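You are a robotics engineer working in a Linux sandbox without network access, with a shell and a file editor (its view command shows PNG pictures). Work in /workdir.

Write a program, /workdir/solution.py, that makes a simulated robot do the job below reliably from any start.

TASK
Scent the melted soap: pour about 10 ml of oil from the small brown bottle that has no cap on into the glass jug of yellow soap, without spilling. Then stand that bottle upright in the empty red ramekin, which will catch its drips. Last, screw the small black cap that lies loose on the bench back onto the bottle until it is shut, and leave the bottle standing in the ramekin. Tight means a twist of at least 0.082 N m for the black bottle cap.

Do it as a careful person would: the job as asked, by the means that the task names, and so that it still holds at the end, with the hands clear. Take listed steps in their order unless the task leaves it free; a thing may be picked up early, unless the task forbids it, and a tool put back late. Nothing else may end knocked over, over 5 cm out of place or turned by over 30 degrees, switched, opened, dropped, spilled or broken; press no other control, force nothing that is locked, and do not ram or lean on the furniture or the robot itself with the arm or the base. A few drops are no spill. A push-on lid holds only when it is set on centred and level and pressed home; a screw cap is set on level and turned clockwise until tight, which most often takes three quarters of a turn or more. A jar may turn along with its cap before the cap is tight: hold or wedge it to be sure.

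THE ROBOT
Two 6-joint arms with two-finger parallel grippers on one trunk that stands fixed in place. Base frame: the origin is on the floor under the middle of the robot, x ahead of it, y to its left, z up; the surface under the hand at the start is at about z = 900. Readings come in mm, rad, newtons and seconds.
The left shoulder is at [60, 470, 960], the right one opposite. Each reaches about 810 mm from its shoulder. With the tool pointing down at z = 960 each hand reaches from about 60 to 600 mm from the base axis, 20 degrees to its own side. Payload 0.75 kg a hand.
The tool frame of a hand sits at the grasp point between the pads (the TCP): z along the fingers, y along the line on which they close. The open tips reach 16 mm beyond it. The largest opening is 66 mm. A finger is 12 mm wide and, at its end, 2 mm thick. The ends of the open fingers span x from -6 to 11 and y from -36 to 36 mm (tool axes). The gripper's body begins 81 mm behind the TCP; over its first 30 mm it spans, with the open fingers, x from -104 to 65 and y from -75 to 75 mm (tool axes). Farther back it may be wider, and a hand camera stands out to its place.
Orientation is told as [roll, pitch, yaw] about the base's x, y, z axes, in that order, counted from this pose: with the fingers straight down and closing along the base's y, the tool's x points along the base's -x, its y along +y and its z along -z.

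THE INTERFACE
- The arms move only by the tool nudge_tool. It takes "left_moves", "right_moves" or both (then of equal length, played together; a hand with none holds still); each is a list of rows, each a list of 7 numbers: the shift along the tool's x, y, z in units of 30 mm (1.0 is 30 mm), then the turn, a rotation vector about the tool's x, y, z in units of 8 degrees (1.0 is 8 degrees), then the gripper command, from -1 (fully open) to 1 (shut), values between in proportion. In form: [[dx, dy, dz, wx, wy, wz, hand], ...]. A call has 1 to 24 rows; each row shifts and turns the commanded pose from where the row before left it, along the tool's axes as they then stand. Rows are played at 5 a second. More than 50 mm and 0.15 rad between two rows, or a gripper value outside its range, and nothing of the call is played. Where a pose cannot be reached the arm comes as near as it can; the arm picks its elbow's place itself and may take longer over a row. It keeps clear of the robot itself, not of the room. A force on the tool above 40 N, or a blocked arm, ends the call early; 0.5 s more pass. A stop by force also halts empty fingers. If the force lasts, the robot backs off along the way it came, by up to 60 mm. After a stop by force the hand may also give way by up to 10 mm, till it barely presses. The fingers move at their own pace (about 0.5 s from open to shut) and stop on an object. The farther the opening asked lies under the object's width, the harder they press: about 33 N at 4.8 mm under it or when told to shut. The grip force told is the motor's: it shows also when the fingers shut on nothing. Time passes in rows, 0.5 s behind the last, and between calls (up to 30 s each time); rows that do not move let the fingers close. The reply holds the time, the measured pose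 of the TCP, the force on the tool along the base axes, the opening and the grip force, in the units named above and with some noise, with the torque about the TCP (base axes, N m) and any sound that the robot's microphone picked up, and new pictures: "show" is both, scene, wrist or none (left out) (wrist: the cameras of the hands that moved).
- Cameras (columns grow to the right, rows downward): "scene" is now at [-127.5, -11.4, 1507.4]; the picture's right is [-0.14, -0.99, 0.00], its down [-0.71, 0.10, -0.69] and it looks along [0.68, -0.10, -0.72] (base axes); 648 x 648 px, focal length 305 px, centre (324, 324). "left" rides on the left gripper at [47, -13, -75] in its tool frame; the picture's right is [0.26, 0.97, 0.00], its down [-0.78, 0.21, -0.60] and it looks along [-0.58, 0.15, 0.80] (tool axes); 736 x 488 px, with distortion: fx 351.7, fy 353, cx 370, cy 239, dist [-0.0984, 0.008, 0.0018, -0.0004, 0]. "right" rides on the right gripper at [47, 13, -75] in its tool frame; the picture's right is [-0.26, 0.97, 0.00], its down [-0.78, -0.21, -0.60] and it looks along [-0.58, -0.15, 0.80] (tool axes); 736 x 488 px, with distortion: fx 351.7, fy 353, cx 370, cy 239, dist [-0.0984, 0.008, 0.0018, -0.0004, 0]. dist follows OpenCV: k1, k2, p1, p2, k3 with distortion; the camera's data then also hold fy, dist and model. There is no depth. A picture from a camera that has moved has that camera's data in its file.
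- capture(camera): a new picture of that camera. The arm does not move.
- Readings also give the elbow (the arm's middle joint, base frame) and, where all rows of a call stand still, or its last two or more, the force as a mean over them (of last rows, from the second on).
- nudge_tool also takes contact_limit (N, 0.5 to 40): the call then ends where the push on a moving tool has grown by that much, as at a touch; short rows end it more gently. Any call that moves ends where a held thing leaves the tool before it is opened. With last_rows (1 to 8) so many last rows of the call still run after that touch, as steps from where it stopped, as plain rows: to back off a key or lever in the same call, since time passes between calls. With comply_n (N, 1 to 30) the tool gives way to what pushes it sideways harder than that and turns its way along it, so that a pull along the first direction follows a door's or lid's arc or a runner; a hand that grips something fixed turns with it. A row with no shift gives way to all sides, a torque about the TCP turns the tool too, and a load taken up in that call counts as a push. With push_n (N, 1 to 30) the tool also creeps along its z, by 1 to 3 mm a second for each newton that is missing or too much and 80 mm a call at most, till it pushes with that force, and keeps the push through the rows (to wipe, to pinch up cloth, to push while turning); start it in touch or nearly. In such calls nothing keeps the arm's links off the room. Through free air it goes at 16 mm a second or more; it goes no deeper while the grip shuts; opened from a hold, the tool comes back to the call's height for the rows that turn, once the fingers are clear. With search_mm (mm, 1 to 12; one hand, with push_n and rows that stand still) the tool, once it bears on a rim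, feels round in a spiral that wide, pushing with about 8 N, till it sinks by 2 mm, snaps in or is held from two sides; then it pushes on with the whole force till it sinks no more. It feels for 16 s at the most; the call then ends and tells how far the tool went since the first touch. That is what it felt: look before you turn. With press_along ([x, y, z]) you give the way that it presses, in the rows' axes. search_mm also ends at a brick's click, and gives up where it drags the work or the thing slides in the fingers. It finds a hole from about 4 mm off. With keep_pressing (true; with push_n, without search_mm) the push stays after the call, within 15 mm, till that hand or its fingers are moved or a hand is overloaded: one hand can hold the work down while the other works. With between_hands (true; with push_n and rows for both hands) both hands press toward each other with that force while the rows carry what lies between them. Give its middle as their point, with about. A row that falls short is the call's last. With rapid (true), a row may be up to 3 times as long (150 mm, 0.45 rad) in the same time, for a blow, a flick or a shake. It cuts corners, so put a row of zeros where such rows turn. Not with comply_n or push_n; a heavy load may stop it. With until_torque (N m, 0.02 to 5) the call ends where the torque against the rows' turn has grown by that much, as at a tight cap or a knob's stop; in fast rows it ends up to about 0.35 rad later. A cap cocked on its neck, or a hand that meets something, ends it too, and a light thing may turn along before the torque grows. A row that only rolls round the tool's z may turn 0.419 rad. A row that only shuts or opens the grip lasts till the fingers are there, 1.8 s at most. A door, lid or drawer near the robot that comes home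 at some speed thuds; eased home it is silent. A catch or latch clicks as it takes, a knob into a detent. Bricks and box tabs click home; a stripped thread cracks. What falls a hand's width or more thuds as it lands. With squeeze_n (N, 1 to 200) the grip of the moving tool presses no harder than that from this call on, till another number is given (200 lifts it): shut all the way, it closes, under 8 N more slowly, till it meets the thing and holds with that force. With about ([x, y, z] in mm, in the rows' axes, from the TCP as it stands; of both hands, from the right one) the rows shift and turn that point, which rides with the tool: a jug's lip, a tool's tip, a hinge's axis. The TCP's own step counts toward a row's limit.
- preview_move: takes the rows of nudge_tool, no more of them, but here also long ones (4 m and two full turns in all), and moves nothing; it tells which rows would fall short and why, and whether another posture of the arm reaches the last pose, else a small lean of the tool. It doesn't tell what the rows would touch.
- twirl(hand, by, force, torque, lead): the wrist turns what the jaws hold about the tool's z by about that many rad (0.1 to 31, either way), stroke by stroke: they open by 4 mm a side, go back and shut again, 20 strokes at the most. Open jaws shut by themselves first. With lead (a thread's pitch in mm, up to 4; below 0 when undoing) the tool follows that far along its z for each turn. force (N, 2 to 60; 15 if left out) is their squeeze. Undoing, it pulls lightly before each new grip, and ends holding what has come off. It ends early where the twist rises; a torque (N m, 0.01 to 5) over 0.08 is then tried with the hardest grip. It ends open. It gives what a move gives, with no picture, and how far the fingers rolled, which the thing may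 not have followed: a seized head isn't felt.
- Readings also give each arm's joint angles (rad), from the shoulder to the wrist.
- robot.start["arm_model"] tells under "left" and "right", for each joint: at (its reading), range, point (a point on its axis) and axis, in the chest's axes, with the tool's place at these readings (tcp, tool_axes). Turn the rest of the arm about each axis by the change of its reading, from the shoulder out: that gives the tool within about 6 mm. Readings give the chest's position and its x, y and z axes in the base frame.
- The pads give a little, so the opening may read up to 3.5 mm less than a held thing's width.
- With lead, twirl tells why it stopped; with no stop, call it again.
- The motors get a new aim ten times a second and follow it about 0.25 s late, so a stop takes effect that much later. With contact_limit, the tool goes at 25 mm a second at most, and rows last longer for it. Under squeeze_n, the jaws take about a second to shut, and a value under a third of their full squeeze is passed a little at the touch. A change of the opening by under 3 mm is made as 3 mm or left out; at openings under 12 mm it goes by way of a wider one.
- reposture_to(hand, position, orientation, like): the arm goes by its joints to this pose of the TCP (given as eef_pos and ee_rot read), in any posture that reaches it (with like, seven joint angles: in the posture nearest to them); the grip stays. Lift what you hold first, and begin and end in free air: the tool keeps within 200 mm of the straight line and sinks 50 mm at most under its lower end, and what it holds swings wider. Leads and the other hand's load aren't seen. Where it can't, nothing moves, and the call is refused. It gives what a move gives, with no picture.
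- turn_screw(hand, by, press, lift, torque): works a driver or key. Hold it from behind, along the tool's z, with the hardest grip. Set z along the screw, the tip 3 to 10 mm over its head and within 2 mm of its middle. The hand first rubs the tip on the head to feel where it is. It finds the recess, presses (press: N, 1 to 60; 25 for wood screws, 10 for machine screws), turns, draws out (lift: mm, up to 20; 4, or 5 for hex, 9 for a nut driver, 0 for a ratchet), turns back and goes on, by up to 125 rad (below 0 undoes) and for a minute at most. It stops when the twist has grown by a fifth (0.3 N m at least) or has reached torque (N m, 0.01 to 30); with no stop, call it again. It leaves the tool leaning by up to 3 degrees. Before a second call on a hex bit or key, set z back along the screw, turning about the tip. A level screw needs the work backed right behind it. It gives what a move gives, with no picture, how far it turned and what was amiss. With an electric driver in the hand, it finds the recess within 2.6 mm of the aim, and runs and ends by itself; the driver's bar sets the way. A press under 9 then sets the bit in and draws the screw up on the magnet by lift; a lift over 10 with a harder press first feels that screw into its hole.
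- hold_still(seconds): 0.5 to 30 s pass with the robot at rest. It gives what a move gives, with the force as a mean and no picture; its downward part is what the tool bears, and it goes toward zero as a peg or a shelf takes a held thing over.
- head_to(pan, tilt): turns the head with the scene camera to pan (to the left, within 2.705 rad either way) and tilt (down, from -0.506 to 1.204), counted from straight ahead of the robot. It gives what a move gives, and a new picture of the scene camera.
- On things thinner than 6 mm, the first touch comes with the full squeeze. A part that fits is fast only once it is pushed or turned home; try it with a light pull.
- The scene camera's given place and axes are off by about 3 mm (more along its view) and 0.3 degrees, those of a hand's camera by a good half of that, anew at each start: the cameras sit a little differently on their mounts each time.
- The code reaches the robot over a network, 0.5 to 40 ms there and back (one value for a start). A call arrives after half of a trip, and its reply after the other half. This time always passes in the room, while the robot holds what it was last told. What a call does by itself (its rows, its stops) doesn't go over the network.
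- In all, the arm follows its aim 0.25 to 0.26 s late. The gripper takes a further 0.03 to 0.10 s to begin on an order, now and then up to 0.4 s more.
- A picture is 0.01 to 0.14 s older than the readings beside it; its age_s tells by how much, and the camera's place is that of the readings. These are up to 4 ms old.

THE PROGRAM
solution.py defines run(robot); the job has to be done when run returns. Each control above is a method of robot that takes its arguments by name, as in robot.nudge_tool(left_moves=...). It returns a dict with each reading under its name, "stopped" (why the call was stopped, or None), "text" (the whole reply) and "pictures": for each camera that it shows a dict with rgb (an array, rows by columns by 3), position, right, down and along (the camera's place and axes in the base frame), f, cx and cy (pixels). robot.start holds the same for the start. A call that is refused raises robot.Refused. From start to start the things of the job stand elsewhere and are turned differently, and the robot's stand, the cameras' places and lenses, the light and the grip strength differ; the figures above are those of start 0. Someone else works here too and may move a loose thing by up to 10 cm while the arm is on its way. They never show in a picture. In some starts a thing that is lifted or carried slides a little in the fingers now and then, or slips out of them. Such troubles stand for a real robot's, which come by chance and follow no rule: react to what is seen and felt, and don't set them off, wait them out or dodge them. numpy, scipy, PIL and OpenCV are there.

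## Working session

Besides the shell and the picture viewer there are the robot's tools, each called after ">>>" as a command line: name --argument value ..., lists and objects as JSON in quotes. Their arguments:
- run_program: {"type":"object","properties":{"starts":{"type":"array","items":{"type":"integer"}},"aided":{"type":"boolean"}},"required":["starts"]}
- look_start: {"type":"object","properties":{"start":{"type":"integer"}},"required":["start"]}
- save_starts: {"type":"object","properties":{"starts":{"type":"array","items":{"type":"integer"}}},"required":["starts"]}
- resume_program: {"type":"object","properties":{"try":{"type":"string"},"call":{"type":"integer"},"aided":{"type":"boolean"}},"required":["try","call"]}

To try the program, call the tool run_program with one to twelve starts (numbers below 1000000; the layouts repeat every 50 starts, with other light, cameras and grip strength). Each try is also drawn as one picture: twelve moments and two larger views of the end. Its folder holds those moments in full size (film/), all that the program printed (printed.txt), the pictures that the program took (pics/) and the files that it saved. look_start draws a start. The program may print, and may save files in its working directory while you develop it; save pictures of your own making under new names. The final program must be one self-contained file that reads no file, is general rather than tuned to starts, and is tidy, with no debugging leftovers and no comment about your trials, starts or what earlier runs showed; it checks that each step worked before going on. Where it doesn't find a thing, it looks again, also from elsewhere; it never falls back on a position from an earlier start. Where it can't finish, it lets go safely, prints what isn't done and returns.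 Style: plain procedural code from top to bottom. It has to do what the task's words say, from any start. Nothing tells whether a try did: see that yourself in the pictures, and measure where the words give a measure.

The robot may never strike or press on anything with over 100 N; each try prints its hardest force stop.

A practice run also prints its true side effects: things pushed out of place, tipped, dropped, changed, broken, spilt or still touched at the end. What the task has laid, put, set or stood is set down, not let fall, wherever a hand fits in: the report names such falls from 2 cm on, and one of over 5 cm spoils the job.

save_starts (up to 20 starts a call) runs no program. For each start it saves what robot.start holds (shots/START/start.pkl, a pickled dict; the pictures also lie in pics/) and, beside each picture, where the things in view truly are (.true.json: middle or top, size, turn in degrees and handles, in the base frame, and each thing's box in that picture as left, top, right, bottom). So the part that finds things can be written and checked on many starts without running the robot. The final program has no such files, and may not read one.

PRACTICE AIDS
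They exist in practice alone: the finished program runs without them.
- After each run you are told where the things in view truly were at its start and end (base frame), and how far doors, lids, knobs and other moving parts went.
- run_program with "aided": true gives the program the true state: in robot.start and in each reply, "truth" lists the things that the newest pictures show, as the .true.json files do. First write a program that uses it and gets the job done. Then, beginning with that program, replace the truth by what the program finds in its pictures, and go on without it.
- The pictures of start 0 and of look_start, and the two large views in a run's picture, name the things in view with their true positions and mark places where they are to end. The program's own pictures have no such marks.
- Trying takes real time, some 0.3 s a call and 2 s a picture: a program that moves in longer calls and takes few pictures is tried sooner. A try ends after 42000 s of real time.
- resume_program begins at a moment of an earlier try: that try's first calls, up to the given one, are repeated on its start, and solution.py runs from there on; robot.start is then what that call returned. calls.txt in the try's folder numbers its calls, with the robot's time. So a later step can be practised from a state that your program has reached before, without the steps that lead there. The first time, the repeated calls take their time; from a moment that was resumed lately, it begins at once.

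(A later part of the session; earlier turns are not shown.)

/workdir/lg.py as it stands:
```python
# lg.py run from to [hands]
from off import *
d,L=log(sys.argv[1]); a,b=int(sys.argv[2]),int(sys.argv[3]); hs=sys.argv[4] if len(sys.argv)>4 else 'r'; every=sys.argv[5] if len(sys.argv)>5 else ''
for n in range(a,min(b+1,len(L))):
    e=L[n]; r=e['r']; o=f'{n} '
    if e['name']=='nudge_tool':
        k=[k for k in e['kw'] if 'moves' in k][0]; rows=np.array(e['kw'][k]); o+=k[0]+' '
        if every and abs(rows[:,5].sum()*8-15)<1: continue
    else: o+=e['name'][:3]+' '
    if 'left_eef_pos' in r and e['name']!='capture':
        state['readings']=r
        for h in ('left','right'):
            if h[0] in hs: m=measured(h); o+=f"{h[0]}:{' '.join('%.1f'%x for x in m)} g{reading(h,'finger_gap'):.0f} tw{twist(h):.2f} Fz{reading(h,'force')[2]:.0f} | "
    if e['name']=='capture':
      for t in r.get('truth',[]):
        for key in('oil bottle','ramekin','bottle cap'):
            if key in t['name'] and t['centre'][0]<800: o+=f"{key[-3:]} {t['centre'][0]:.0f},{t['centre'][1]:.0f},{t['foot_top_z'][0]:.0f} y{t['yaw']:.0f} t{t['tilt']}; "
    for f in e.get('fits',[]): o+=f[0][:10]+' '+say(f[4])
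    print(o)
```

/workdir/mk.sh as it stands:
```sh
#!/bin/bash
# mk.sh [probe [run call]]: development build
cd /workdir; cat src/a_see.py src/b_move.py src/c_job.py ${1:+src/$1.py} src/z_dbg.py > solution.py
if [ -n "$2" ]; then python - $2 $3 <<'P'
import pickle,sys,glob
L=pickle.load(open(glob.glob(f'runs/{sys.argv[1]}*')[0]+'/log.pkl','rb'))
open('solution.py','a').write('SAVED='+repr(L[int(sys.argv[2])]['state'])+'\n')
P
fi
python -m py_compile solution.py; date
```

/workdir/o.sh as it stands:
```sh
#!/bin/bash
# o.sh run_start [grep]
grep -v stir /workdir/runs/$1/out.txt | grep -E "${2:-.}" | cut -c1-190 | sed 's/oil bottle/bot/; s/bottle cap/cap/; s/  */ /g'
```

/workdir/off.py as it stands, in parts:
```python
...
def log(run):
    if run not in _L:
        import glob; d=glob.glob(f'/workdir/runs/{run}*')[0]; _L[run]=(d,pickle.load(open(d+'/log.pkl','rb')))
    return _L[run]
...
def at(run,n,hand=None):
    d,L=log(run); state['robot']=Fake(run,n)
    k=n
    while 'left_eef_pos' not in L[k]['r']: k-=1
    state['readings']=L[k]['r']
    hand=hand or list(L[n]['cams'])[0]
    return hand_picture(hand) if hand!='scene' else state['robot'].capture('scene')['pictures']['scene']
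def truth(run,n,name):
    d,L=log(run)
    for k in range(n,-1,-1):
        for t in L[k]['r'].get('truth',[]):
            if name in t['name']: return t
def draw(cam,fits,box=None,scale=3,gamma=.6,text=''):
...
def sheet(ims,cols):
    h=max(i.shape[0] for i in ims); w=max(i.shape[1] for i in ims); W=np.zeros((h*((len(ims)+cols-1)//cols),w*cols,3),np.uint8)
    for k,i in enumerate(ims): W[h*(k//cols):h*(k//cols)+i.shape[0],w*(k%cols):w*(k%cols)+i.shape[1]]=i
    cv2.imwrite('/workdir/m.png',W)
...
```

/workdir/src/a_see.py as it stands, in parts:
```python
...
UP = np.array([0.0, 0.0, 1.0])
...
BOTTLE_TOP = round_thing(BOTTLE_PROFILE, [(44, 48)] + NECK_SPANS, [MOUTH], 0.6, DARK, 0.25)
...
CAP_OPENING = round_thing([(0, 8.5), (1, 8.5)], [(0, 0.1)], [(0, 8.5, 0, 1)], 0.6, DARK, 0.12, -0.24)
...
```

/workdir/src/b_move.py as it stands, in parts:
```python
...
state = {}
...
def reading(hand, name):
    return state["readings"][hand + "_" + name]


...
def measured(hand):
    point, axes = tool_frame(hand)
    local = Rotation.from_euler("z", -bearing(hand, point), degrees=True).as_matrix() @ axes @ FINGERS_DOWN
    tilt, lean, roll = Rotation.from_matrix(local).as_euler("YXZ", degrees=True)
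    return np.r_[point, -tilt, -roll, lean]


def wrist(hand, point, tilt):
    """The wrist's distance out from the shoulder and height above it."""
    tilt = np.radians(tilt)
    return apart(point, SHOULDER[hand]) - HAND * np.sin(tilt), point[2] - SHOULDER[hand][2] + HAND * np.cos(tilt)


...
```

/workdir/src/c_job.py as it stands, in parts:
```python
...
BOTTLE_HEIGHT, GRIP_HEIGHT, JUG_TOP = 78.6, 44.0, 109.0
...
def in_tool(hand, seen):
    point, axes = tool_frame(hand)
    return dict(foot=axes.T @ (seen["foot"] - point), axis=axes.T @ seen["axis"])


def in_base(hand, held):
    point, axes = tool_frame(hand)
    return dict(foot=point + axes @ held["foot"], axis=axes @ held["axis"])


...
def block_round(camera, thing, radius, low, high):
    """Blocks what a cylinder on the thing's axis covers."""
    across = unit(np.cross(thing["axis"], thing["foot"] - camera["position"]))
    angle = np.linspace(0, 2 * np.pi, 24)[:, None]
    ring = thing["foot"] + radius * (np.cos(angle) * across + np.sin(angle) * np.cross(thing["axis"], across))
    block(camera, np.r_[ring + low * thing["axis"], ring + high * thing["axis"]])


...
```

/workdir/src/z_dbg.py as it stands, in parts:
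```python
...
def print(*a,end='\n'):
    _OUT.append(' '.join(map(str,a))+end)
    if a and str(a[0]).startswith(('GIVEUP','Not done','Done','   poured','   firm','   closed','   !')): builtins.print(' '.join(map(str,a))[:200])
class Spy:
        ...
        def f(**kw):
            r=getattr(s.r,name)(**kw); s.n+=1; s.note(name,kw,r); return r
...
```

>>> run_program --starts '[0,2,3,4,5,43]' --aided true

```text
start 0: the program ran to its end; ended at 699 s after 640 calls; force stops 0; side effects: none; picture: runs/034_start0/film.png
truly, at the start (base frame, mm): lemongrass oil bottle middle [419.0, -6.0, 939.0], turned 117.0 degrees; glass measuring jug middle [653.0, -74.0, 954.0], turned 109.0 degrees; ramekin middle [402.0, 101.0, 923.0], turned -22.0 degrees; microwave time dial middle [613.0, 615.0, 1046.0], turned to 0.0 degrees (shut 0.0, open 330.0); kitchen scale tare button middle [538.0, 320.0, 919.0], slid to -0.0 (shut 0.0, open 2.0); soap mould middle [605.0, -458.0, 914.0], turned -87.0 degrees; microwave start button middle [623.0, 594.0, 946.0], slid to -0.0 (shut 0.0, open 2.0); soap mould middle [599.0, -333.0, 914.0], turned -87.0 degrees; kitchen scale middle [621.0, 379.0, 909.0], turned -87.0 degrees; microwave stop button middle [621.0, 638.0, 946.0], slid to -0.0 (shut 0.0, open 2.0); black bottle cap middle [537.0, -190.0, 908.0], turned -87.0 degrees
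truly, at the end (base frame, mm): lemongrass oil bottle middle [396.0, 95.0, 947.0], turned 143.0 degrees; glass measuring jug middle [653.0, -74.0, 954.0], turned 109.0 degrees; ramekin middle [396.0, 102.0, 923.0], turned -12.0 degrees; microwave time dial middle [613.0, 615.0, 1046.0], turned to 0.0 degrees (shut 0.0, open 330.0); soap mould middle [605.0, -458.0, 914.0], turned -87.0 degrees; microwave start button middle [623.0, 594.0, 946.0], slid to -0.0 (shut 0.0, open 2.0); soap mould middle [599.0, -333.0, 914.0], turned -87.0 degrees; kitchen scale middle [621.0, 379.0, 909.0], turned -87.0 degrees; microwave stop button middle [621.0, 638.0, 946.0], slid to -0.0 (shut 0.0, open 2.0); black bottle cap middle [396.0, 95.0, 982.0], turned 113.0 degrees
truly, parts that move: microwave time dial turns from 0 (shut) to 330 (open) degrees: 0 at the start, 0 to 0 on the way, 0 at the end; kitchen scale tare button slides from 0 (shut) to 2 (open) mm: -0 at the start, -0 to -0 on the way, -0 at the end; microwave start button slides from 0 (shut) to 2 (open) mm: -0 at the start, -0 to -0 on the way, -0 at the end; microwave stop button slides from 0 (shut) to 2 (open) mm: -0 at the start, -0 to -0 on the way, -0 at the end; spray button slides from 0 (shut) to 6 (open) mm: -0 at the start, -0 to -0 on the way, -0 at the end
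   poured 82.10822449143186 90.77600050682271 [ 649.9  -35.6 1062.7   62.9  118.    -0.2]
   !miss cap_bottle the cap does not sink onto the neck
   !miss cap_bottle the cap does not sink onto the neck
   firm 450.0 0.231 0.104
   firm 456.0 0.446 0.104
   closed [0.84, 0.91, 0.97, 0.89, 0.85, 0.84, 0.83, 0.81, 0.78, 0.78] true [ -1.    3.  -13.3] t5/5 dyaw-31
   closed [0.84, 0.91, 0.97, 0.89, 0.83, 0.83, 0.82, 0.82, 0.79, 0.77] true [ -1.    3.  -13.3] t5/5 dyaw-31
Done: the soap is scented and the shut bottle stands in the ramekin.

start 2: the program ran to its end; ended at 93 s after 89 calls; force stops 1, the hardest at 40 N; side effects: none; picture: runs/034_start2/film.png
truly, at the start (base frame, mm): lemongrass oil bottle middle [445.0, -107.0, 939.0], turned -103.0 degrees; glass measuring jug middle [686.0, -160.0, 954.0], turned 110.0 degrees; ramekin middle [477.0, 85.0, 923.0], turned -46.0 degrees; microwave time dial middle [632.0, 529.0, 1046.0], turned to 0.0 degrees (shut 0.0, open 330.0); microwave start button middle [643.0, 507.0, 946.0], slid to -0.0 (shut 0.0, open 2.0); microwave stop button middle [640.0, 551.0, 946.0], slid to -0.0 (shut 0.0, open 2.0); kitchen scale tare button middle [563.0, 232.0, 919.0], slid to -0.0 (shut 0.0, open 2.0); black bottle cap middle [573.0, -279.0, 908.0], turned -86.0 degrees
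truly, at the end (base frame, mm): lemongrass oil bottle middle [430.0, -127.0, 939.0], turned -105.0 degrees; glass measuring jug middle [686.0, -160.0, 954.0], turned 110.0 degrees; ramekin middle [477.0, 85.0, 923.0], turned -46.0 degrees; microwave time dial middle [632.0, 529.0, 1046.0], turned to 0.0 degrees (shut 0.0, open 330.0); microwave start button middle [643.0, 507.0, 946.0], slid to -0.0 (shut 0.0, open 2.0); microwave stop button middle [640.0, 551.0, 946.0], slid to -0.0 (shut 0.0, open 2.0); black bottle cap middle [573.0, -279.0, 908.0], turned -86.0 degrees; soap mould middle [637.0, -420.0, 914.0], turned -86.0 degrees; soap mould middle [646.0, -544.0, 914.0], turned -86.0 degrees
truly, parts that move: microwave time dial turns from 0 (shut) to 330 (open) degrees: 0 at the start, 0 to 0 on the way, 0 at the end; microwave start button slides from 0 (shut) to 2 (open) mm: -0 at the start, -0 to -0 on the way, -0 at the end; microwave stop button slides from 0 (shut) to 2 (open) mm: -0 at the start, -0 to -0 on the way, -0 at the end; kitchen scale tare button slides from 0 (shut) to 2 (open) mm: -0 at the start, -0 to -0 on the way, -0 at the end; spray button slides from 0 (shut) to 6 (open) mm: -0 at the start, -0 to -0 on the way, -0 at the end
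   poured 81.10068158086716 90.6451865305656 [ 689.2 -117.9 1060.    57.   119.8    0.2]
   !71 ['stopped in row 4 (right hand): the force on the tool passed its limit at 40 N (the readings are from after the stop); the commanded pose is now the measured one']
Not done: pouring the oil; standing the bottle in the ramekin; screwing the cap on; leaving the ramekin in its place with the bottle upright. Reason: stopped in row 4 (right hand): the force on the to

start 3: the program ran to its end; ended at 287 s after 227 calls; force stops 0; side effects: none; picture: runs/034_start3/film.png
truly, at the start (base frame, mm): lemongrass oil bottle middle [471.0, -137.0, 939.0], turned -124.0 degrees; glass measuring jug middle [673.0, -155.0, 954.0], turned 102.0 degrees; ramekin middle [417.0, 107.0, 923.0], turned 100.0 degrees; soap mould middle [578.0, -530.0, 914.0], turned -94.0 degrees; soap mould middle [588.0, -405.0, 914.0], turned -94.0 degrees; black bottle cap middle [544.0, -256.0, 908.0], turned -94.0 degrees; microwave time dial middle [719.0, 534.0, 1046.0], turned to 0.0 degrees (shut 0.0, open 330.0)
truly, at the end (base frame, mm): lemongrass oil bottle middle [409.0, 117.0, 947.0], turned -71.0 degrees; glass measuring jug middle [673.0, -155.0, 954.0], turned 102.0 degrees; ramekin middle [414.0, 108.0, 923.0], turned 112.0 degrees; soap mould middle [578.0, -530.0, 914.0], turned -94.0 degrees; soap mould middle [588.0, -405.0, 914.0], turned -94.0 degrees; black bottle cap middle [409.0, 117.0, 982.0], turned 91.0 degrees; microwave time dial middle [719.0, 534.0, 1046.0], turned to 0.0 degrees (shut 0.0, open 330.0)
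truly, parts that move: microwave time dial turns from 0 (shut) to 330 (open) degrees: 0 at the start, 0 to 0 on the way, 0 at the end; kitchen scale tare button slides from 0 (shut) to 2 (open) mm: -0 at the start, -0 to -0 on the way, -0 at the end; spray button slides from 0 (shut) to 6 (open) mm: -0 at the start, -0 to -0 on the way, -0 at the end
   poured 71.59071144916571 80.47054321696022 [ 679.6 -112.3 1068.1   59.7  114.1   -0.2]
   firm 447.0 0.259 0.091
   closed [0.92, 1.0, 0.92, 0.88, 0.82, 0.78, 0.76, 0.75, 0.74, 0.73] true [ -1.    3.  -13.3] t5/5 dyaw162
   closed [0.82, 0.98, 1.0, 0.86, 0.82, 0.77, 0.76, 0.75, 0.73, 0.73] true [ -1.    3.  -13.3] t5/5 dyaw163
Done: the soap is scented and the shut bottle stands in the ramekin.

start 4: the program ran to its end; ended at 326 s after 280 calls; force stops 0; side effects: none; picture: runs/034_start4/film.png
truly, at the start (base frame, mm): lemongrass oil bottle middle [373.0, -169.0, 939.0], turned -148.0 degrees; glass measuring jug middle [649.0, -151.0, 954.0], turned 101.0 degrees; ramekin middle [486.0, -70.0, 923.0], turned 178.0 degrees; black bottle cap middle [518.0, -250.0, 908.0], turned -96.0 degrees; microwave time dial middle [709.0, 536.0, 1046.0], turned to 0.0 degrees (shut 0.0, open 330.0)
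truly, at the end (base frame, mm): lemongrass oil bottle middle [483.0, -72.0, 947.0], turned -129.0 degrees; glass measuring jug middle [649.0, -151.0, 954.0], turned 101.0 degrees; ramekin middle [486.0, -73.0, 923.0], turned -178.0 degrees; soap mould middle [546.0, -524.0, 914.0], turned -96.0 degrees; soap mould middle [558.0, -400.0, 914.0], turned -96.0 degrees; soap mould middle [645.0, -534.0, 914.0], turned -96.0 degrees; microwave time dial middle [709.0, 536.0, 1046.0], turned to 0.0 degrees (shut 0.0, open 330.0); soap mould middle [658.0, -410.0, 914.0], turned -96.0 degrees
truly, parts that move: microwave time dial turns from 0 (shut) to 330 (open) degrees: 0 at the start, 0 to 0 on the way, 0 at the end; spray button slides from 0 (shut) to 6 (open) mm: -0 at the start, -0 to -0 on the way, -0 at the end; kitchen scale tare button slides from 0 (shut) to 2 (open) mm: -0 at the start, -0 to -0 on the way, -0 at the end
   poured 79.42332819523604 88.8871928981936 [ 649.3  -97.1 1067.9   59.7  128.5    0.2]
   firm 447.0 0.189 0.085
   firm 459.0 0.238 0.086
   firm 465.0 0.573 0.086
   closed [0.81, 0.91, 0.93, 0.81, 0.82, 0.82, 0.79, 0.8, 0.8, 0.82] true [  0.    3.  -12.3] t5/5 dyaw-173
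   closed [0.8, 0.89, 0.91, 0.83, 0.83, 0.81, 0.75, 0.76, 0.76, 0.76] true [  0.    3.  -12.3] t5/5 dyaw-173
Done: the soap is scented and the shut bottle stands in the ramekin.

start 5: the program ran to its end; ended at 329 s after 265 calls; force stops 0; side effects: none; picture: runs/034_start5/film.png
truly, at the start (base frame, mm): lemongrass oil bottle middle [440.0, -123.0, 939.0], turned -56.0 degrees; glass measuring jug middle [623.0, -98.0, 954.0], turned 105.0 degrees; ramekin middle [389.0, 161.0, 923.0], turned -102.0 degrees; soap mould middle [547.0, -478.0, 914.0], turned -92.0 degrees; soap mould middle [550.0, -353.0, 914.0], turned -92.0 degrees; microwave time dial middle [634.0, 592.0, 1046.0], turned to 0.0 degrees (shut 0.0, open 330.0); black bottle cap middle [499.0, -206.0, 908.0], turned -92.0 degrees; microwave start button middle [642.0, 570.0, 946.0], slid to -0.0 (shut 0.0, open 2.0); kitchen scale middle [625.0, 356.0, 909.0], turned -92.0 degrees; soap mould middle [647.0, -480.0, 914.0], turned -92.0 degrees; microwave stop button middle [643.0, 614.0, 946.0], slid to -0.0 (shut 0.0, open 2.0); soap mould middle [650.0, -355.0, 914.0], turned -92.0 degrees
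truly, at the end (base frame, mm): lemongrass oil bottle middle [460.0, 101.0, 947.0], turned -50.0 degrees; glass measuring jug middle [623.0, -98.0, 954.0], turned 105.0 degrees; ramekin middle [460.0, 93.0, 923.0], turned -111.0 degrees; soap mould middle [547.0, -478.0, 914.0], turned -92.0 degrees; soap mould middle [550.0, -353.0, 914.0], turned -92.0 degrees; microwave time dial middle [634.0, 592.0, 1046.0], turned to 0.0 degrees (shut 0.0, open 330.0); microwave start button middle [642.0, 570.0, 946.0], slid to -0.0 (shut 0.0, open 2.0); kitchen scale middle [625.0, 356.0, 909.0], turned -92.0 degrees; soap mould middle [647.0, -480.0, 914.0], turned -92.0 degrees; microwave stop button middle [643.0, 614.0, 946.0], slid to -0.0 (shut 0.0, open 2.0); black bottle cap middle [460.0, 101.0, 982.0], turned 62.0 degrees; soap mould middle [650.0, -355.0, 914.0], turned -92.0 degrees
truly, parts that move: microwave time dial turns from 0 (shut) to 330 (open) degrees: 0 at the start, 0 to 0 on the way, 0 at the end; microwave start button slides from 0 (shut) to 2 (open) mm: -0 at the start, -0 to -0 on the way, -0 at the end; microwave stop button slides from 0 (shut) to 2 (open) mm: -0 at the start, -0 to -0 on the way, -0 at the end; spray button slides from 0 (shut) to 6 (open) mm: -0 at the start, -0 to -0 on the way, -0 at the end; kitchen scale tare button slides from 0 (shut) to 2 (open) mm: -0 at the start, -0 to -0 on the way, -0 at the end
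   poured 73.11895541866664 82.32045492742205 [ 611.4  -40.4 1061.4   58.8  110.5   -0.2]
   !miss slide_ramekin the ramekin was lost from sight
   firm 453.0 0.182 0.066
   firm 459.0 0.322 0.066
   closed [0.9, 0.94, 0.97, 0.85, 0.85, 0.82, 0.83, 0.84, 0.84, 0.82] true [  1.    2.  -12.3] t5/5 dyaw111
   closed [0.88, 0.93, 0.91, 0.91, 0.84, 0.85, 0.82, 0.83, 0.84, 0.83] true [  0.    2.  -12.3] t5/5 dyaw111
Done: the soap is scented and the shut bottle stands in the ramekin.

start 43: the program ran to its end; ended at 885 s after 809 calls; force stops 0; side effects: none; picture: runs/034_start43/film.png
truly, at the start (base frame, mm): lemongrass oil bottle middle [365.0, -149.0, 939.0], turned 128.0 degrees; glass measuring jug middle [667.0, -273.0, 954.0], turned 101.0 degrees; ramekin middle [606.0, -67.0, 923.0], turned 67.0 degrees; black bottle cap middle [537.0, -373.0, 908.0], turned -95.0 degrees; microwave time dial middle [724.0, 415.0, 1046.0], turned to 0.0 degrees (shut 0.0, open 330.0)
truly, at the end (base frame, mm): lemongrass oil bottle middle [594.0, -84.0, 947.0], turned 56.0 degrees; glass measuring jug middle [667.0, -273.0, 954.0], turned 101.0 degrees; ramekin middle [605.0, -73.0, 923.0], turned 51.0 degrees; soap mould middle [578.0, -522.0, 914.0], turned -95.0 degrees; soap mould middle [566.0, -647.0, 914.0], turned -95.0 degrees; microwave time dial middle [724.0, 415.0, 1046.0], turned to 0.0 degrees (shut 0.0, open 330.0); soap mould middle [678.0, -532.0, 914.0], turned -95.0 degrees
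truly, parts that move: microwave time dial turns from 0 (shut) to 330 (open) degrees: 0 at the start, 0 to 0 on the way, 0 at the end; kitchen scale tare button slides from 0 (shut) to 2 (open) mm: -0 at the start, -0 to -0 on the way, -0 at the end; spray button slides from 0 (shut) to 6 (open) mm: -0 at the start, -0 to -0 on the way, -0 at the end
   poured 81.0326881676147 90.49049129849477 [ 666.4 -218.6 1065.4   57.9  124.3    0.3]
   !miss cap_bottle the cap does not sink onto the neck
   !283 ['right hand out of reach, approached as far as the arm can: row 16 (row 16: joint 5 at its end (1 is at the shoulder); short by 5.0 mm and 0.0 rad)']
   !miss cap_bottle the cap does not sink onto the neck
   !miss cap_bottle the cap does not sink onto the neck
   !635 ['right hand out of reach, approached as far as the arm can: row 2 (row 2: joint 5 at its end (1 is at the shoulder); short by 7.0 mm and 0.017 rad)']
   firm 441.0 0.187 0.059
   firm 447.0 0.219 0.059
   firm 453.0 0.331 0.059
   closed [0.87, 0.91, 0.91, 0.88, 0.86, 0.83, 0.82, 0.79, 0.75, 0.71] true [ -1.    2.  -12.3] t4/4 dyaw-15
   closed [0.84, 0.87, 0.94, 0.85, 0.88, 0.82, 0.81, 0.79, 0.74, 0.71] true [ -1.    2.  -12.3] t4/4 dyaw-15
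Done: the soap is scented and the shut bottle stands in the ramekin.
```

```bash
cd /workdir; for s in 0 2 3 4 5 43; do f=runs/034_start$s/out.txt; echo $s $(grep stir $f | awk '{printf "#%s %s:%s ", $2, $3, $4}'); done; python lg.py 034_start2 64 75 r; ./o.sh 034_start0 'hover|sunk|miss' | head -40
```

```text
0 #27 71.9:0.015 #31 73.0:0.005 #35 74.9:0.004 #39 76.2:0.006 #43 77.7:0.008 #47 79.2:0.007 #51 80.8:0.008 #55 82.1:0.087 #59 83.8:0.076
2 #29 72.3:0.012 #33 73.6:0.012 #37 75.0:0.012 #41 76.8:0.013 #45 78.0:0.013 #49 79.6:0.01 #53 81.1:0.043 #57 82.8:0.193
3 #27 71.6:0.138
4 #29 72.5:0.008 #33 73.7:0.007 #37 75.0:0.01 #41 76.5:0.01 #45 78.2:0.009 #49 79.4:0.165
5 #27 71.6:0.019 #31 73.1:0.107
43 #30 72.1:0.024 #34 73.4:0.031 #38 74.9:0.014 #42 76.8:0.017 #46 78.0:0.017 #50 79.5:0.017 #54 81.0:0.056 #58 82.7:0.36
64 r r:689.4 -117.8 1060.3 57.0 119.6 0.1 g31 tw0.07 Fz-8 | 
65 hol r:689.2 -117.9 1060.0 57.0 119.8 0.2 g30 tw0.05 Fz-9 | 
66 cap tle 683,-103,1049 y156 t90; kin 477,85,900 y-46 t0; cap 573,-279,900 y-86 t0; BOTTLE sc=0.72 sh=0.86 foot=[ 706.3  -76.1 1055.2] ax=[-19.5 -53.8]
67 hol r:689.2 -117.9 1060.0 57.0 119.8 0.2 g30 tw0.07 Fz-8 | 
68 cap tle 683,-103,1049 y156 t90; kin 477,85,900 y-46 t0; cap 573,-279,900 y-86 t0; 
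69 r r:690.0 -118.4 1060.7 57.2 52.2 -0.0 g30 tw-0.07 Fz-7 | 
70 hol r:690.0 -118.4 1060.7 57.1 52.2 -0.0 g30 tw-0.10 Fz-7 | 
71 r r:687.5 -119.4 1062.7 57.1 47.4 0.1 g30 tw-0.06 Fz-4 | 
72 hol r:687.6 -119.6 1062.7 57.0 47.4 0.0 g30 tw-0.02 Fz-4 | 
73 r r:686.8 -118.1 1063.0 57.2 -0.0 0.4 g30 tw0.02 Fz2 | 
74 r r:300.1 -472.0 1144.5 48.9 0.1 1.2 g30 tw0.01 Fz7 | 
75 r r:433.7 -146.6 1150.7 49.2 -0.3 -0.4 g30 tw-0.04 Fz-10 | 
 hover [-0.8 -0.7 0. ] 11.3 true [-3. 2. 10.7] t1/3 dyaw57
 sunk 0 0.4
 sunk wiggled [ 1.8 -0.4 0.1]
 hover [-2. 0.8 0. ] 12.3 true [-2. 1. 11.7] t1/3 dyaw60
 hover [ 0.1 -0.3 0. ] 12.4 true [-4. 2. 11.7] t1/3 dyaw61
 sunk 1 -0.1
 sunk wiggled [ 3. -2.1 -0.8]
 hover [0.8 1.5 0. ] 8.9 true [-6. 1. 7.7] t1/5 dyaw61
 hover [0.1 0.8 0. ] 8.9 true [-5. 2. 7.7] t1/5 dyaw61
 sunk 2 0.8
 sunk wiggled [-0.1 1.8 0.3]
 hover [-1.2 -0.3 0. ] 11.0 true [-3. 2. 10.7] t1/4 dyaw60
 hover [0.4 0.5 0. ] 11.4 true [-5. 1. 10.7] t1/5 dyaw61
 sunk 3 0.3
 sunk wiggled [-0.5 3.9 -0.1]
 hover [-0. 0.9 0. ] 10.9 true [-3. 1. 10.7] t1/5 dyaw61
 sunk 4 -0.2
 sunk wiggled [ 2. -1. -0.5]
 hover [1.1 2.7 0. ] 10.8 true [-5. 0. 10.7] t1/5 dyaw62
 hover [-0. 0.4 0. ] 10.7 true [-3. 3. 10.7] t1/5 dyaw62
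 sunk 5 -0.6
 sunk wiggled [2.7 2. 0.2]
 !miss cap_bottle the cap does not sink onto the neck
 hover [2.1 0.3 0. ] 10.2 true [-4. 0. 10.7] t1/2 dyaw62
 hover [-0.2 -0.8 0. ] 10.1 true [-2. 2. 10.7] t1/1 dyaw62
 sunk 0 -1.1
 sunk wiggled [ 1.8 -0.5 0.1]
 hover [0.3 1.3 0. ] 9.7 true [-3. 1. 8.7] t1/2 dyaw63
 hover [-0.9 -2. 0. ] 9.4 true [-2. 4. 8.7] t1/1 dyaw63
 hover [0.1 0.4 0. ] 9.2 true [-3. 2. 8.7] t1/2 dyaw63
 sunk 1 0.2
 sunk wiggled [ 1.4 2.1 -0.2]
 hover [-0.9 1.9 0. ] 10.6 true [-3. 0. 9.7] t1/2 dyaw62
 hover [1.3 0.1 0. ] 10.7 true [-5. 2. 10.7] t1/2 dyaw63
 hover [ 0.4 -0. 0. ] 10.7 true [-4. 2. 10.7] t1/2 dyaw63
 sunk 2 0.2
 sunk wiggled [0.5 1.4 0.1]
 hover [0.4 0.2 0. ] 11.5 true [-3. 1. 11.7] t1/2 dyaw62
 sunk 3 -0.3
 sunk wiggled [ 2.4 0.7 -0.1]
```

```bash
cd /workdir && cat > forces.py <<'P'
from off import *
import glob
for d in sorted(glob.glob(f'runs/{sys.argv[1]}*')):
    d,L=log(d[5:]); R=[]
    for n,e in enumerate(L):
        if 'left_eef_pos' not in e['r'] or e['name']!='nudge_tool': continue
        state['readings']=e['r']; h=[k for k in e['kw'] if 'moves' in k][0][:-6]; m=measured(h)
        R.append((round(np.linalg.norm(reading(h,'force'))),n,h[0],round(np.hypot(*wrist(h,m,m[3])))))
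    print(d[-12:],sorted(R)[::-1][:6], 'max stretch',max((r[3],r[1]) for r in R))
P
python forces.py 034; python - <<'P'
from off import *
d,L=log('034_start2')
for n in (24,26,69,71,73):
    print(n,L[n]['r'].get('right_force'),L[n]['r'].get('right_joint angles'))
print(np.array(L[71]['kw']['right_moves'])[:5]*[30,30,30,8,8,8,1])
P
```

```text
s/034_start0 [(33, 28, 'r', 588), (31, 19, 'r', 582), (30, 73, 'r', 573), (30, 21, 'r', 587), (27, 467, 'r', 602), (27, 340, 'r', 556)] max stretch (602, 467)
s/034_start2 [(38, 38, 'r', 591), (38, 21, 'r', 588), (31, 64, 'r', 592), (30, 54, 'r', 591), (30, 26, 'r', 591), (29, 50, 'r', 592)] max stretch (592, 64)
s/034_start3 [(32, 197, 'r', 589), (32, 19, 'r', 578), (29, 125, 'r', 557), (29, 41, 'r', 566), (29, 24, 'r', 581), (28, 106, 'r', 553)] max stretch (589, 197)
/034_start43 [(29, 779, 'r', 573), (29, 80, 'r', 548), (28, 634, 'r', 603), (28, 625, 'r', 566), (28, 499, 'r', 553), (28, 333, 'r', 555)] max stretch (604, 451)
/034_start43 [(29, 779, 'r', 573), (29, 80, 'r', 548), (28, 634, 'r', 603), (28, 625, 'r', 566), (28, 499, 'r', 553), (28, 333, 'r', 555)] max stretch (604, 451)
s/034_start5 [(28, 235, 'r', 582), (28, 45, 'r', 550), (27, 19, 'r', 563), (25, 143, 'r', 547), (25, 141, 'r', 548), (24, 217, 'r', 547)] max stretch (582, 235)
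24 None None
26 [-24.9, -14.3, -8.1] [0.51, 0.796, 0.0, 0.639, 0.009, 0.716, 1.559]
69 [-22.4, -13.1, -6.9] [0.51, 0.799, 0.0, 0.628, 0.0, 0.716, 0.911]
71 [-11.3, -7.1, -3.8] [0.51, 0.784, 0.0, 0.649, 0.003, 0.712, 0.826]
73 [1.9, 2.6, 2.5] [0.51, 0.784, 0.0, 0.651, 0.012, 0.71, -0.012]
[[-13.8  17.1 -19.8  -1.7  -1.4   0.    1. ]
 [ -0.1   0.1  -2.8   0.1   0.   -4.7   1. ]
 [ -0.1   0.1  -2.8   0.1   0.1  -4.7   1. ]
 [ -0.1   0.1  -2.8   0.    0.1  -4.7   1. ]
 [ -0.1   0.1  -2.8   0.    0.1  -4.7   1. ]]
```

```bash
cd /workdir && cat > pv.py <<'P'
# pv.py cols run:n,n ... : crops of the pouring pictures
from off import *
ims=[]
for a in sys.argv[2:]:
    run,ns=a.split(':'); d,L=log(run)
    for n in map(int,ns.split(',')):
        h=list(L[n]['cams'])[0]; im=cv2.imread(f'{d}/L{n:03d}_{h}.png'); im=(255*(im/255.)**.75).astype(np.uint8)
        if h=='left': im=im[:,::-1]
        im=im[230:480,130:450].copy(); cv2.putText(im,f'{run[9:]}:{n}',(3,14),0,.5,(0,255,0),1); ims.append(im)
sheet(ims,int(sys.argv[1]))
P
for s in 0 3 5 4; do ls runs/034_start$s | grep -E '^L0[2-7].*right' | cut -c2-4 | tr '\n' ' '; echo; done; python pv.py 4 034_start3:25,26,27,38 034_start5:29,30,31,42 034_start0:53,54,55,70
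```

```text
020 023 025 026 027 029 030 031 033 034 035 037 038 039 041 042 043 045 046 047 049 050 051 053 054 055 057 058 059 062 065 068 070 075 078 
020 023 025 026 027 030 033 036 038 043 046 048 
020 023 025 026 027 029 030 031 034 037 040 042 
022 025 027 028 029 031 032 033 035 036 037 039 040 041 043 044 045 047 048 049 052 055 058 060 065 068 070 
```

View /workdir/m.png

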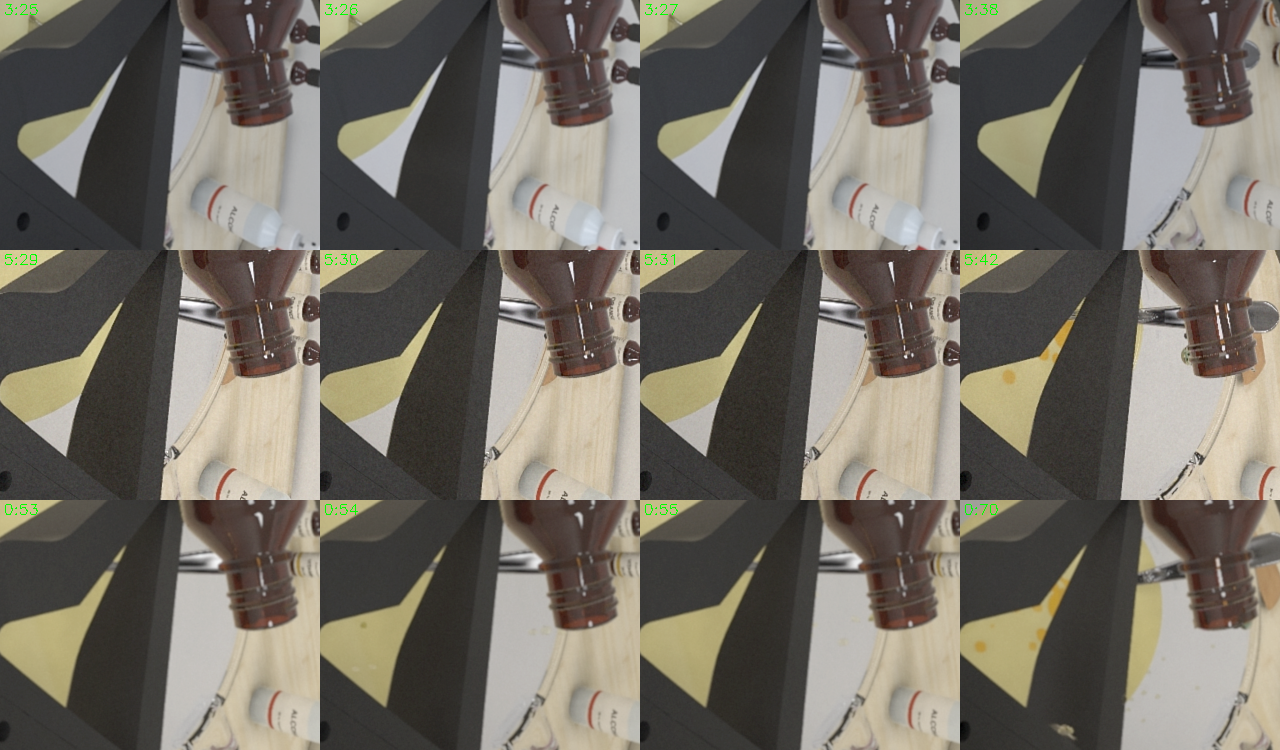

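```bash
cd /workdir && cat > stir.py <<'P'
from off import *
import glob,re
def triples(run):
    d,L=log(run); out=[]
    for line in open(d+'/out.txt'):
        if 'stir' in line:
            _,n,t,v=line.split()[:4]; n=int(n); h=list(L[n]['cams'])[0]
            k=n
            while not any(f[0]=='BOTTLE' for f in L[k].get('fits',[])): k-=1
            at(run,k); held=in_tool(h,[f for f in L[k]['fits'] if f[0]=='BOTTLE'][-1][4])
            out.append((n,float(t),float(v),h,held))
    return out
def zone_of(run,n,h,held):
    pics=[at(run,k) for k in (n-2,n-1,n)]; camera=pics[-1]; bottle=in_base(h,held)
    block_round(camera, bottle, 17.2, 0, 53); block_round(camera, bottle, 9.2, 50, BOTTLE_HEIGHT - 0.3)
    below = dict(camera, blocked=np.zeros_like(camera["blocked"]))
    block_round(below, dict(foot=bottle["foot"] + (BOTTLE_HEIGHT - 3) * bottle["axis"], axis=-UP), 15, 0, 60)
    return pics,(below["blocked"] > 0) & (camera["blocked"] == 0),bottle
def orange(pic):
    hsv=cv2.cvtColor(cv2.GaussianBlur(pic['rgb'],(0,0),1.2).astype(np.float32)/255,cv2.COLOR_RGB2HSV)
    return hsv
if __name__=='__main__':
  for run in sys.argv[1:]:
    o=[run[2:]]
    for n,t,v,h,held in triples(run):
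        if t<70: continue
        pics,zone,b=zone_of(run,n,h,held)
        ims=[np.log(cv2.GaussianBlur(p["rgb"].astype(np.float32), (0, 0), 1.5) + 20) for p in pics]
        ims=[i-np.median(i[zone],0) for i in ims]
        ch=[(i[...,0]+i[...,1])/2-i[...,2] for i in ims]
        B=(np.max([cv2.erode(i,None) for i in ch],0)-np.min([cv2.dilate(i,None) for i in ch],0))[zone].max()
        med=np.median(ims,0).mean(-1); k=np.ones((9,9),np.uint8); rng=cv2.dilate(med,k)-cv2.erode(med,k)
        A=((np.max(ims,0)-np.min(ims,0)).max(-1)-rng)[zone].max()
        C=((np.max(ch,0)-np.median(ch,0))-0.3*rng)[zone].max()
        o.append(f"{t:.0f}/{truth(run,n,'lemongrass')['tilt']}:{v*100:.0f},{A*100:.0f},{B*100:.0f},{C*100:.0f}")
    print(' '.join(o))
P
python stir.py 027_start0 028_start0 028_start11 028_start43 028_start47 032_start0 032_start2 032_start43 033_start0 034_start0 034_start2 034_start3 034_start4/ 034_start43 034_start5 2>&1 | tail -20
```

```text
Traceback (most recent call last):
  File "/workdir/stir.py", line 25, in <module>
    for n,t,v,h,held in triples(run):
                        ~~~~~~~^^^^^
  File "/workdir/stir.py", line 5, in triples
    for line in open(d+'/out.txt'):
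                ~~~~^^^^^^^^^^^^^^
FileNotFoundError: [Errno 2] No such file or directory: '/workdir/runs/027_start0/out.txt'
```

```bash
cd /workdir && sed -i "s#d=glob.glob(f'/workdir/runs/{run}\*')\[0\]#d=sorted(glob.glob(f'/workdir/runs/{run}*'))[0]#" off.py && sed -i "s#glob.glob(f'runs/{sys.argv\[1\]}\*')\[0\]#sorted(glob.glob(f'runs/{sys.argv[1]}*'))[0]#" mk.sh && python stir.py 028_start0 028_start11 028_start43 028_start47 032_start0 032_start2 032_start43 033_start0 034_start0 034_start2 034_start3 034_start4 034_start43 034_start5 2>&1 | tail -20
```

```text
Traceback (most recent call last):
  File "/workdir/stir.py", line 25, in <module>
    for n,t,v,h,held in triples(run):
                        ~~~~~~~^^^^^
  File "/workdir/stir.py", line 7, in triples
    _,n,t,v=line.split()[:4]; n=int(n); h=list(L[n]['cams'])[0]
                                ~~~^^^
ValueError: invalid literal for int() with base 10: '66.0'
```

```bash
cd /workdir && python - <<'P'
t=open('stir.py').read()
t=t.replace('''    d,L=log(run); out=[]
''','''    d,L=log(run); out=[]
    N=[n for n in range(3,len(L)) if all(L[k]['name']=='capture' and list(L[k]['cams'])==list(L[n]['cams']) for k in (n-2,n-1,n)) and 'scene' not in L[n]['cams']]
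''').replace("n=int(n); h=","n=N[len(out)]; h=")
open('stir.py','w').write(t)
P
python stir.py 028_start0 028_start11 028_start43 028_start47 032_start0 032_start2 032_start43 033_start0 034_start0 034_start2 034_start3 034_start4 034_start43 034_start5 2>&1 | tail -20
```

```text
8_start0 70/69:1,0,0,0 72/71:2,1,0,0 73/73:1,0,1,0 74/74:2,0,0,0 76/75:1,-0,1,-0 78/77:1,-0,1,-0 79/79:1,0,1,0 80/80:6,7,3,4
8_start11 71/70:1,-1,1,-0 72/71:1,0,1,-0 74/73:1,-1,1,0 75/75:1,0,1,0 77/76:2,1,1,1 78/78:1,1,1,1 80/79:1,2,1,0 81/81:28,33,22,24
8_start43 71/70:2,1,1,1 72/72:1,1,1,0 74/73:2,1,1,0 75/75:3,0,1,1 76/76:1,-0,1,0 78/78:1,-0,1,0 80/79:3,1,5,0 81/81:1,1,1,1 83/82:11,15,6,8
8_start47 71/71:0,-0,0,0 72/73:1,0,0,-0 74/74:3,-0,0,-0 75/76:0,-0,0,-0 77/77:1,-0,0,-0 78/79:1,-1,0,-0 80/80:2,-1,0,-0 81/82:22,5,11,7
2_start0 72/71:1,0,0,0 73/73:1,0,0,0 75/74:1,0,1,0 76/76:1,-0,1,-0 77/77:2,-0,1,0 79/79:1,-0,1,-0 81/80:16,20,7,8
2_start2 72/73:1,0,1,0 74/75:1,0,1,0 75/76:1,-0,1,-0 77/78:2,-0,1,-0 78/79:3,-1,1,-0 80/80:1,0,0,0 81/82:4,4,4,4
2_start43 72/72:1,1,1,0 74/74:2,1,1,0 75/75:3,1,1,0 77/77:4,0,1,0
3_start0 78/77:4,3,1,1 79/79:2,0,0,0 81/80:19,20,9,9 83/82:9,10,7,7 84/83:31,34,23,24 85/85:32,37,23,27 87/86:48,30,35,29 88/88:28,30,18,18 90/89:34,48,18,15 91/91:52,60,43,45 91/91:1,1,0,0
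4_start0 72/71:2,-1,0,-0 73/72:0,-0,0,-0 75/74:0,-1,0,-0 76/75:1,0,0,0 78/77:1,1,0,0 79/78:1,1,0,0 81/80:1,1,0,0 82/81:9,10,8,8 84/83:8,8,9,8
4_start2 72/72:1,1,1,0 74/73:1,1,1,0 75/75:1,1,1,1 77/76:1,1,1,1 78/78:1,1,1,1 80/79:1,1,1,1 81/81:4,5,3,4 83/82:19,25,16,21
4_start3 72/70:14,0,2,0
4_start4 72/71:1,1,0,0 74/72:1,0,0,0 75/74:1,0,0,0 76/76:1,1,1,0 78/77:1,1,1,0 79/79:16,3,6,4
4_start43 72/72:2,1,1,1 73/73:3,1,1,1 75/74:1,1,1,0 77/76:2,2,1,1 78/77:2,2,2,1 80/79:2,1,2,1 81/80:6,15,4,8 83/82:36,42,26,30
4_start5 72/71:2,1,2,1 73/72:11,2,1,3
```

```bash
cd /workdir && ./o.sh 034_start0 'BOTTLE_TOP|OPENING|hover|sunk|TRUE| CAP |ABOVE' | sed -n 2,28p; echo; ./o.sh 034_start43 'hover|sunk [0-9]|miss' | head -14; for s in 3 4 5; do echo $s; ./o.sh 034_start$s 'hover|sunk'; done
```

```text
 fit#92 BOTTLE_TOP sc=0.73 sh=0.86 foot=[400.4 106. 903.1] d=[-0.9 6.5 -4.9] ax=[-0. -0.]
 TRUE bot@92 [393. 108. 947.] y132 t0 z908 ramekin@92 [398. 102. 923.] y-24 t0 z900 cap@92 [ 537. -190. 908.] y-87 t0 z900
 scene#92 CAP 1.00 [ 540.3 -193. ]
 fit#96 CAP sc=0.97 sh=1.00 foot=[ 531.4 -195.9 896.6] d=[-16.8 13.8 -0.9] ax=[ 3.4 -3.1]
 scene#97 CAP 1.00 [ 540. -192.8]
 fit#99 CAP sc=0.98 sh=1.00 foot=[ 534. -199. 895.8] d=[ 2.5 -3.1 -0.8] ax=[ 3.9 -2.5]
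 fit#101 CAP sc=0.85 sh=1.00 foot=[ 534.9 -199.8 896. ] d=[ 0.9 -0.8 0.2] ax=[ 4.6 -2.5]
 fit#106 CAP sc=0.89 sh=1.00 foot=[ 535.5 -201. 896.4] d=[ 0.6 -1.2 0.4] ax=[ 5.2 -2.7]
 fit#109 CAP sc=0.81 sh=1.00 foot=[ 530. -197.9 907.6] d=[0.9 2.4 0.7] ax=[ 5.6 -2.3]
 scene#122 CAP 1.00 [ 465.5 -256.3]
 fit#147 BOTTLE_TOP sc=0.96 sh=0.90 foot=[354.1 -88.2 910.4] d=[0.1 3.1 1.5] ax=[-0. 0.9]
 fit#149 BOTTLE_TOP sc=0.96 sh=0.90 foot=[347.5 -87.2 910.8] d=[-6.6 1. 0.5] ax=[1.6 1.4]
 fit#151 BOTTLE_TOP sc=0.95 sh=0.90 foot=[350.9 -86.2 910.3] d=[ 3.4 1. -0.5] ax=[-0.7 3.4]
 fit#153 BOTTLE_TOP sc=0.82 sh=0.73 foot=[348.1 -81.1 907.2] d=[-2.8 5.1 -3.1] ax=[-0.8 1.9]
 fit#158 BOTTLE_TOP sc=0.99 sh=0.86 foot=[342.3 -81.7 904.8] d=[-4.7 0.5 -2.3] ax=[-0.6 2.1]
 TRUE bot@159 [353. -86. 948.] y124 t1 z908 ramekin@159 [362. -91. 923.] y-34 t0 z900 cap@159 [ 462. -254. 908.] y-88 t0 z900
 scene#159 CAP 1.00 [ 465.4 -256.3]
 fit#163 CAP sc=0.84 sh=0.96 foot=[ 450.9 -248.7 903.1] d=[-12. 16.8 6.7] ax=[ 5.5 -4.6]
 scene#164 CAP 1.00 [ 465.2 -256.2]
 fit#166 CAP sc=0.91 sh=0.98 foot=[ 452.7 -252. 901.5] d=[ 1.8 -3.3 -1.6] ax=[ 5. -4.8]
 fit#168 CAP sc=0.91 sh=0.93 foot=[ 454.4 -253.3 902.1] d=[ 1.7 -1.3 0.6] ax=[ 5. -5.]
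 fit#173 CAP sc=0.77 sh=0.80 foot=[ 455.8 -254.3 902.1] d=[ 1.4 -1. -0. ] ax=[ 4.9 -5.4]
 fit#176 CAP sc=0.72 sh=0.98 foot=[ 455.1 -252.9 915.1] d=[-1.1 2.3 -0.1] ax=[ 5.2 -4.9]
 fit#179 CAP sc=0.70 sh=0.98 foot=[ 355.4 -102.1 1031.8] d=[-0.4 -0.1 0.4] ax=[ 5.5 -1.9]
 fit#180 BOTTLE_FROM_ABOVE sc=0.92 sh=0.81 foot=[333.4 -85. 913.9] d=[-21.9 8.3 3.8] ax=[ 6.2 -2.3]
 fit#182 BOTTLE_FROM_ABOVE sc=0.68 sh=0.68 foot=[335. -85.9 910.3] d=[ 1.6 -0.8 -3.6] ax=[ 6.3 -2. ]
 fit#184 CAP_OPENING sc=1.00 sh=1.00 foot=[341.8 -78.4 994.7] d=[ 0.3 0.5 -0.7] ax=[-1.6 2.5]

 hover [-2. 0.6 0. ] 10.9 true [ 0. 0. 10.7] t1/0 dyaw69
 hover [-3.4 -0.2 0. ] 10.5 true [ 1. 1. 10.7] t1/1 dyaw69
 hover [-1.1 0.9 0. ] 10.0 true [-1. 0. 9.7] t1/0 dyaw69
 sunk 0 -0.4
 hover [ 1.3 -0.8 0. ] 14.1 true [-4. 2. 14.7] t1/1 dyaw71
 hover [ 0.4 -0. 0. ] 14.1 true [-3. 1. 14.7] t1/1 dyaw71
 sunk 1 -0.4
 hover [-0.2 -0.7 0. ] 15.9 true [-4. 2. 14.7] t1/1 dyaw70
 sunk 2 1.0
 hover [-0.5 -0.4 0. ] 12.8 true [-2. -1. 13.7] t1/1 dyaw70
 sunk 3 -0.7
 hover [0.6 0.8 0. ] 14.9 true [-3. 0. 14.7] t1/1 dyaw71
 sunk 4 0.0
 hover [1. 0.2 0. ] 16.9 true [-5. 1. 16.7] t1/1 dyaw72
3
 hover [ 2.7 -1.5 0. ] 6.2 true [-3. 1. 7.7] t1/1 dyaw-79
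 hover [ 0.4 -0.6 0. ] 7.0 true [-1. 0. 8.7] t1/1 dyaw-79
 sunk 0 -2.5
 sunk wiggled [-0.1 -1.9 -6.3]
4
 hover [-1.1 -0.2 0. ] 8.2 true [ 1. -1. 9.7] t0/3 dyaw-35
 sunk 0 -1.9
 sunk wiggled [-0.1 -1.2 -4.5]
5
 hover [-1.6 2.6 0. ] 9.8 true [ 0. -3. 10.7] t1/2 dyaw-134
 hover [0.1 0.6 0. ] 9.5 true [-1. -1. 10.7] t1/2 dyaw-134
 sunk 0 -1.4
 sunk wiggled [ 0.1 -2.4 -7. ]
```

```bash
cd /workdir && cat > hv.py <<'P'
# hv.py cols run:n,n : hover pictures with the held bottle's and the opening's outlines
from off import *
ims=[]
for a in sys.argv[2:]:
    run,ns=a.split(':'); d,L=log(run)
    N=[n for n,e in enumerate(L) if any(f[0]=='CAP_OPENING' for f in e.get('fits',[]))]
    for i in map(int,ns.split(',')):
        n=N[i]; k=n
        while not ('left' in L[k]['cams'] and any(f[0]=='BOTTLE_TOP' for f in L[k].get('fits',[]))): k-=1
        at(run,k); held=in_tool('left',[f for f in L[k]['fits'] if f[0]=='BOTTLE_TOP'][-1][4]); cam=at(run,n); b=in_base('left',held)
        tb,tc=truth(run,n,'lemongrass'),[t for t in L[n]['r']['truth'] if 'cap' in t['name'] and t['centre'][0]<800][0]
        ims.append(draw(cam,[(CAP_OPENING,L[n]['fits'][-1][4]),(BOTTLE_TOP,b)],(280,220,490,488),2,.5,f"{run[9:]}:{n} {np.array(tc['centre'])-tb['centre']}")[::1])
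sheet(ims,int(sys.argv[1]))
P
python hv.py 3 034_start0:0,2 034_start43:0,4 034_start3:1 034_start4:0
```

```text
(no output)
```

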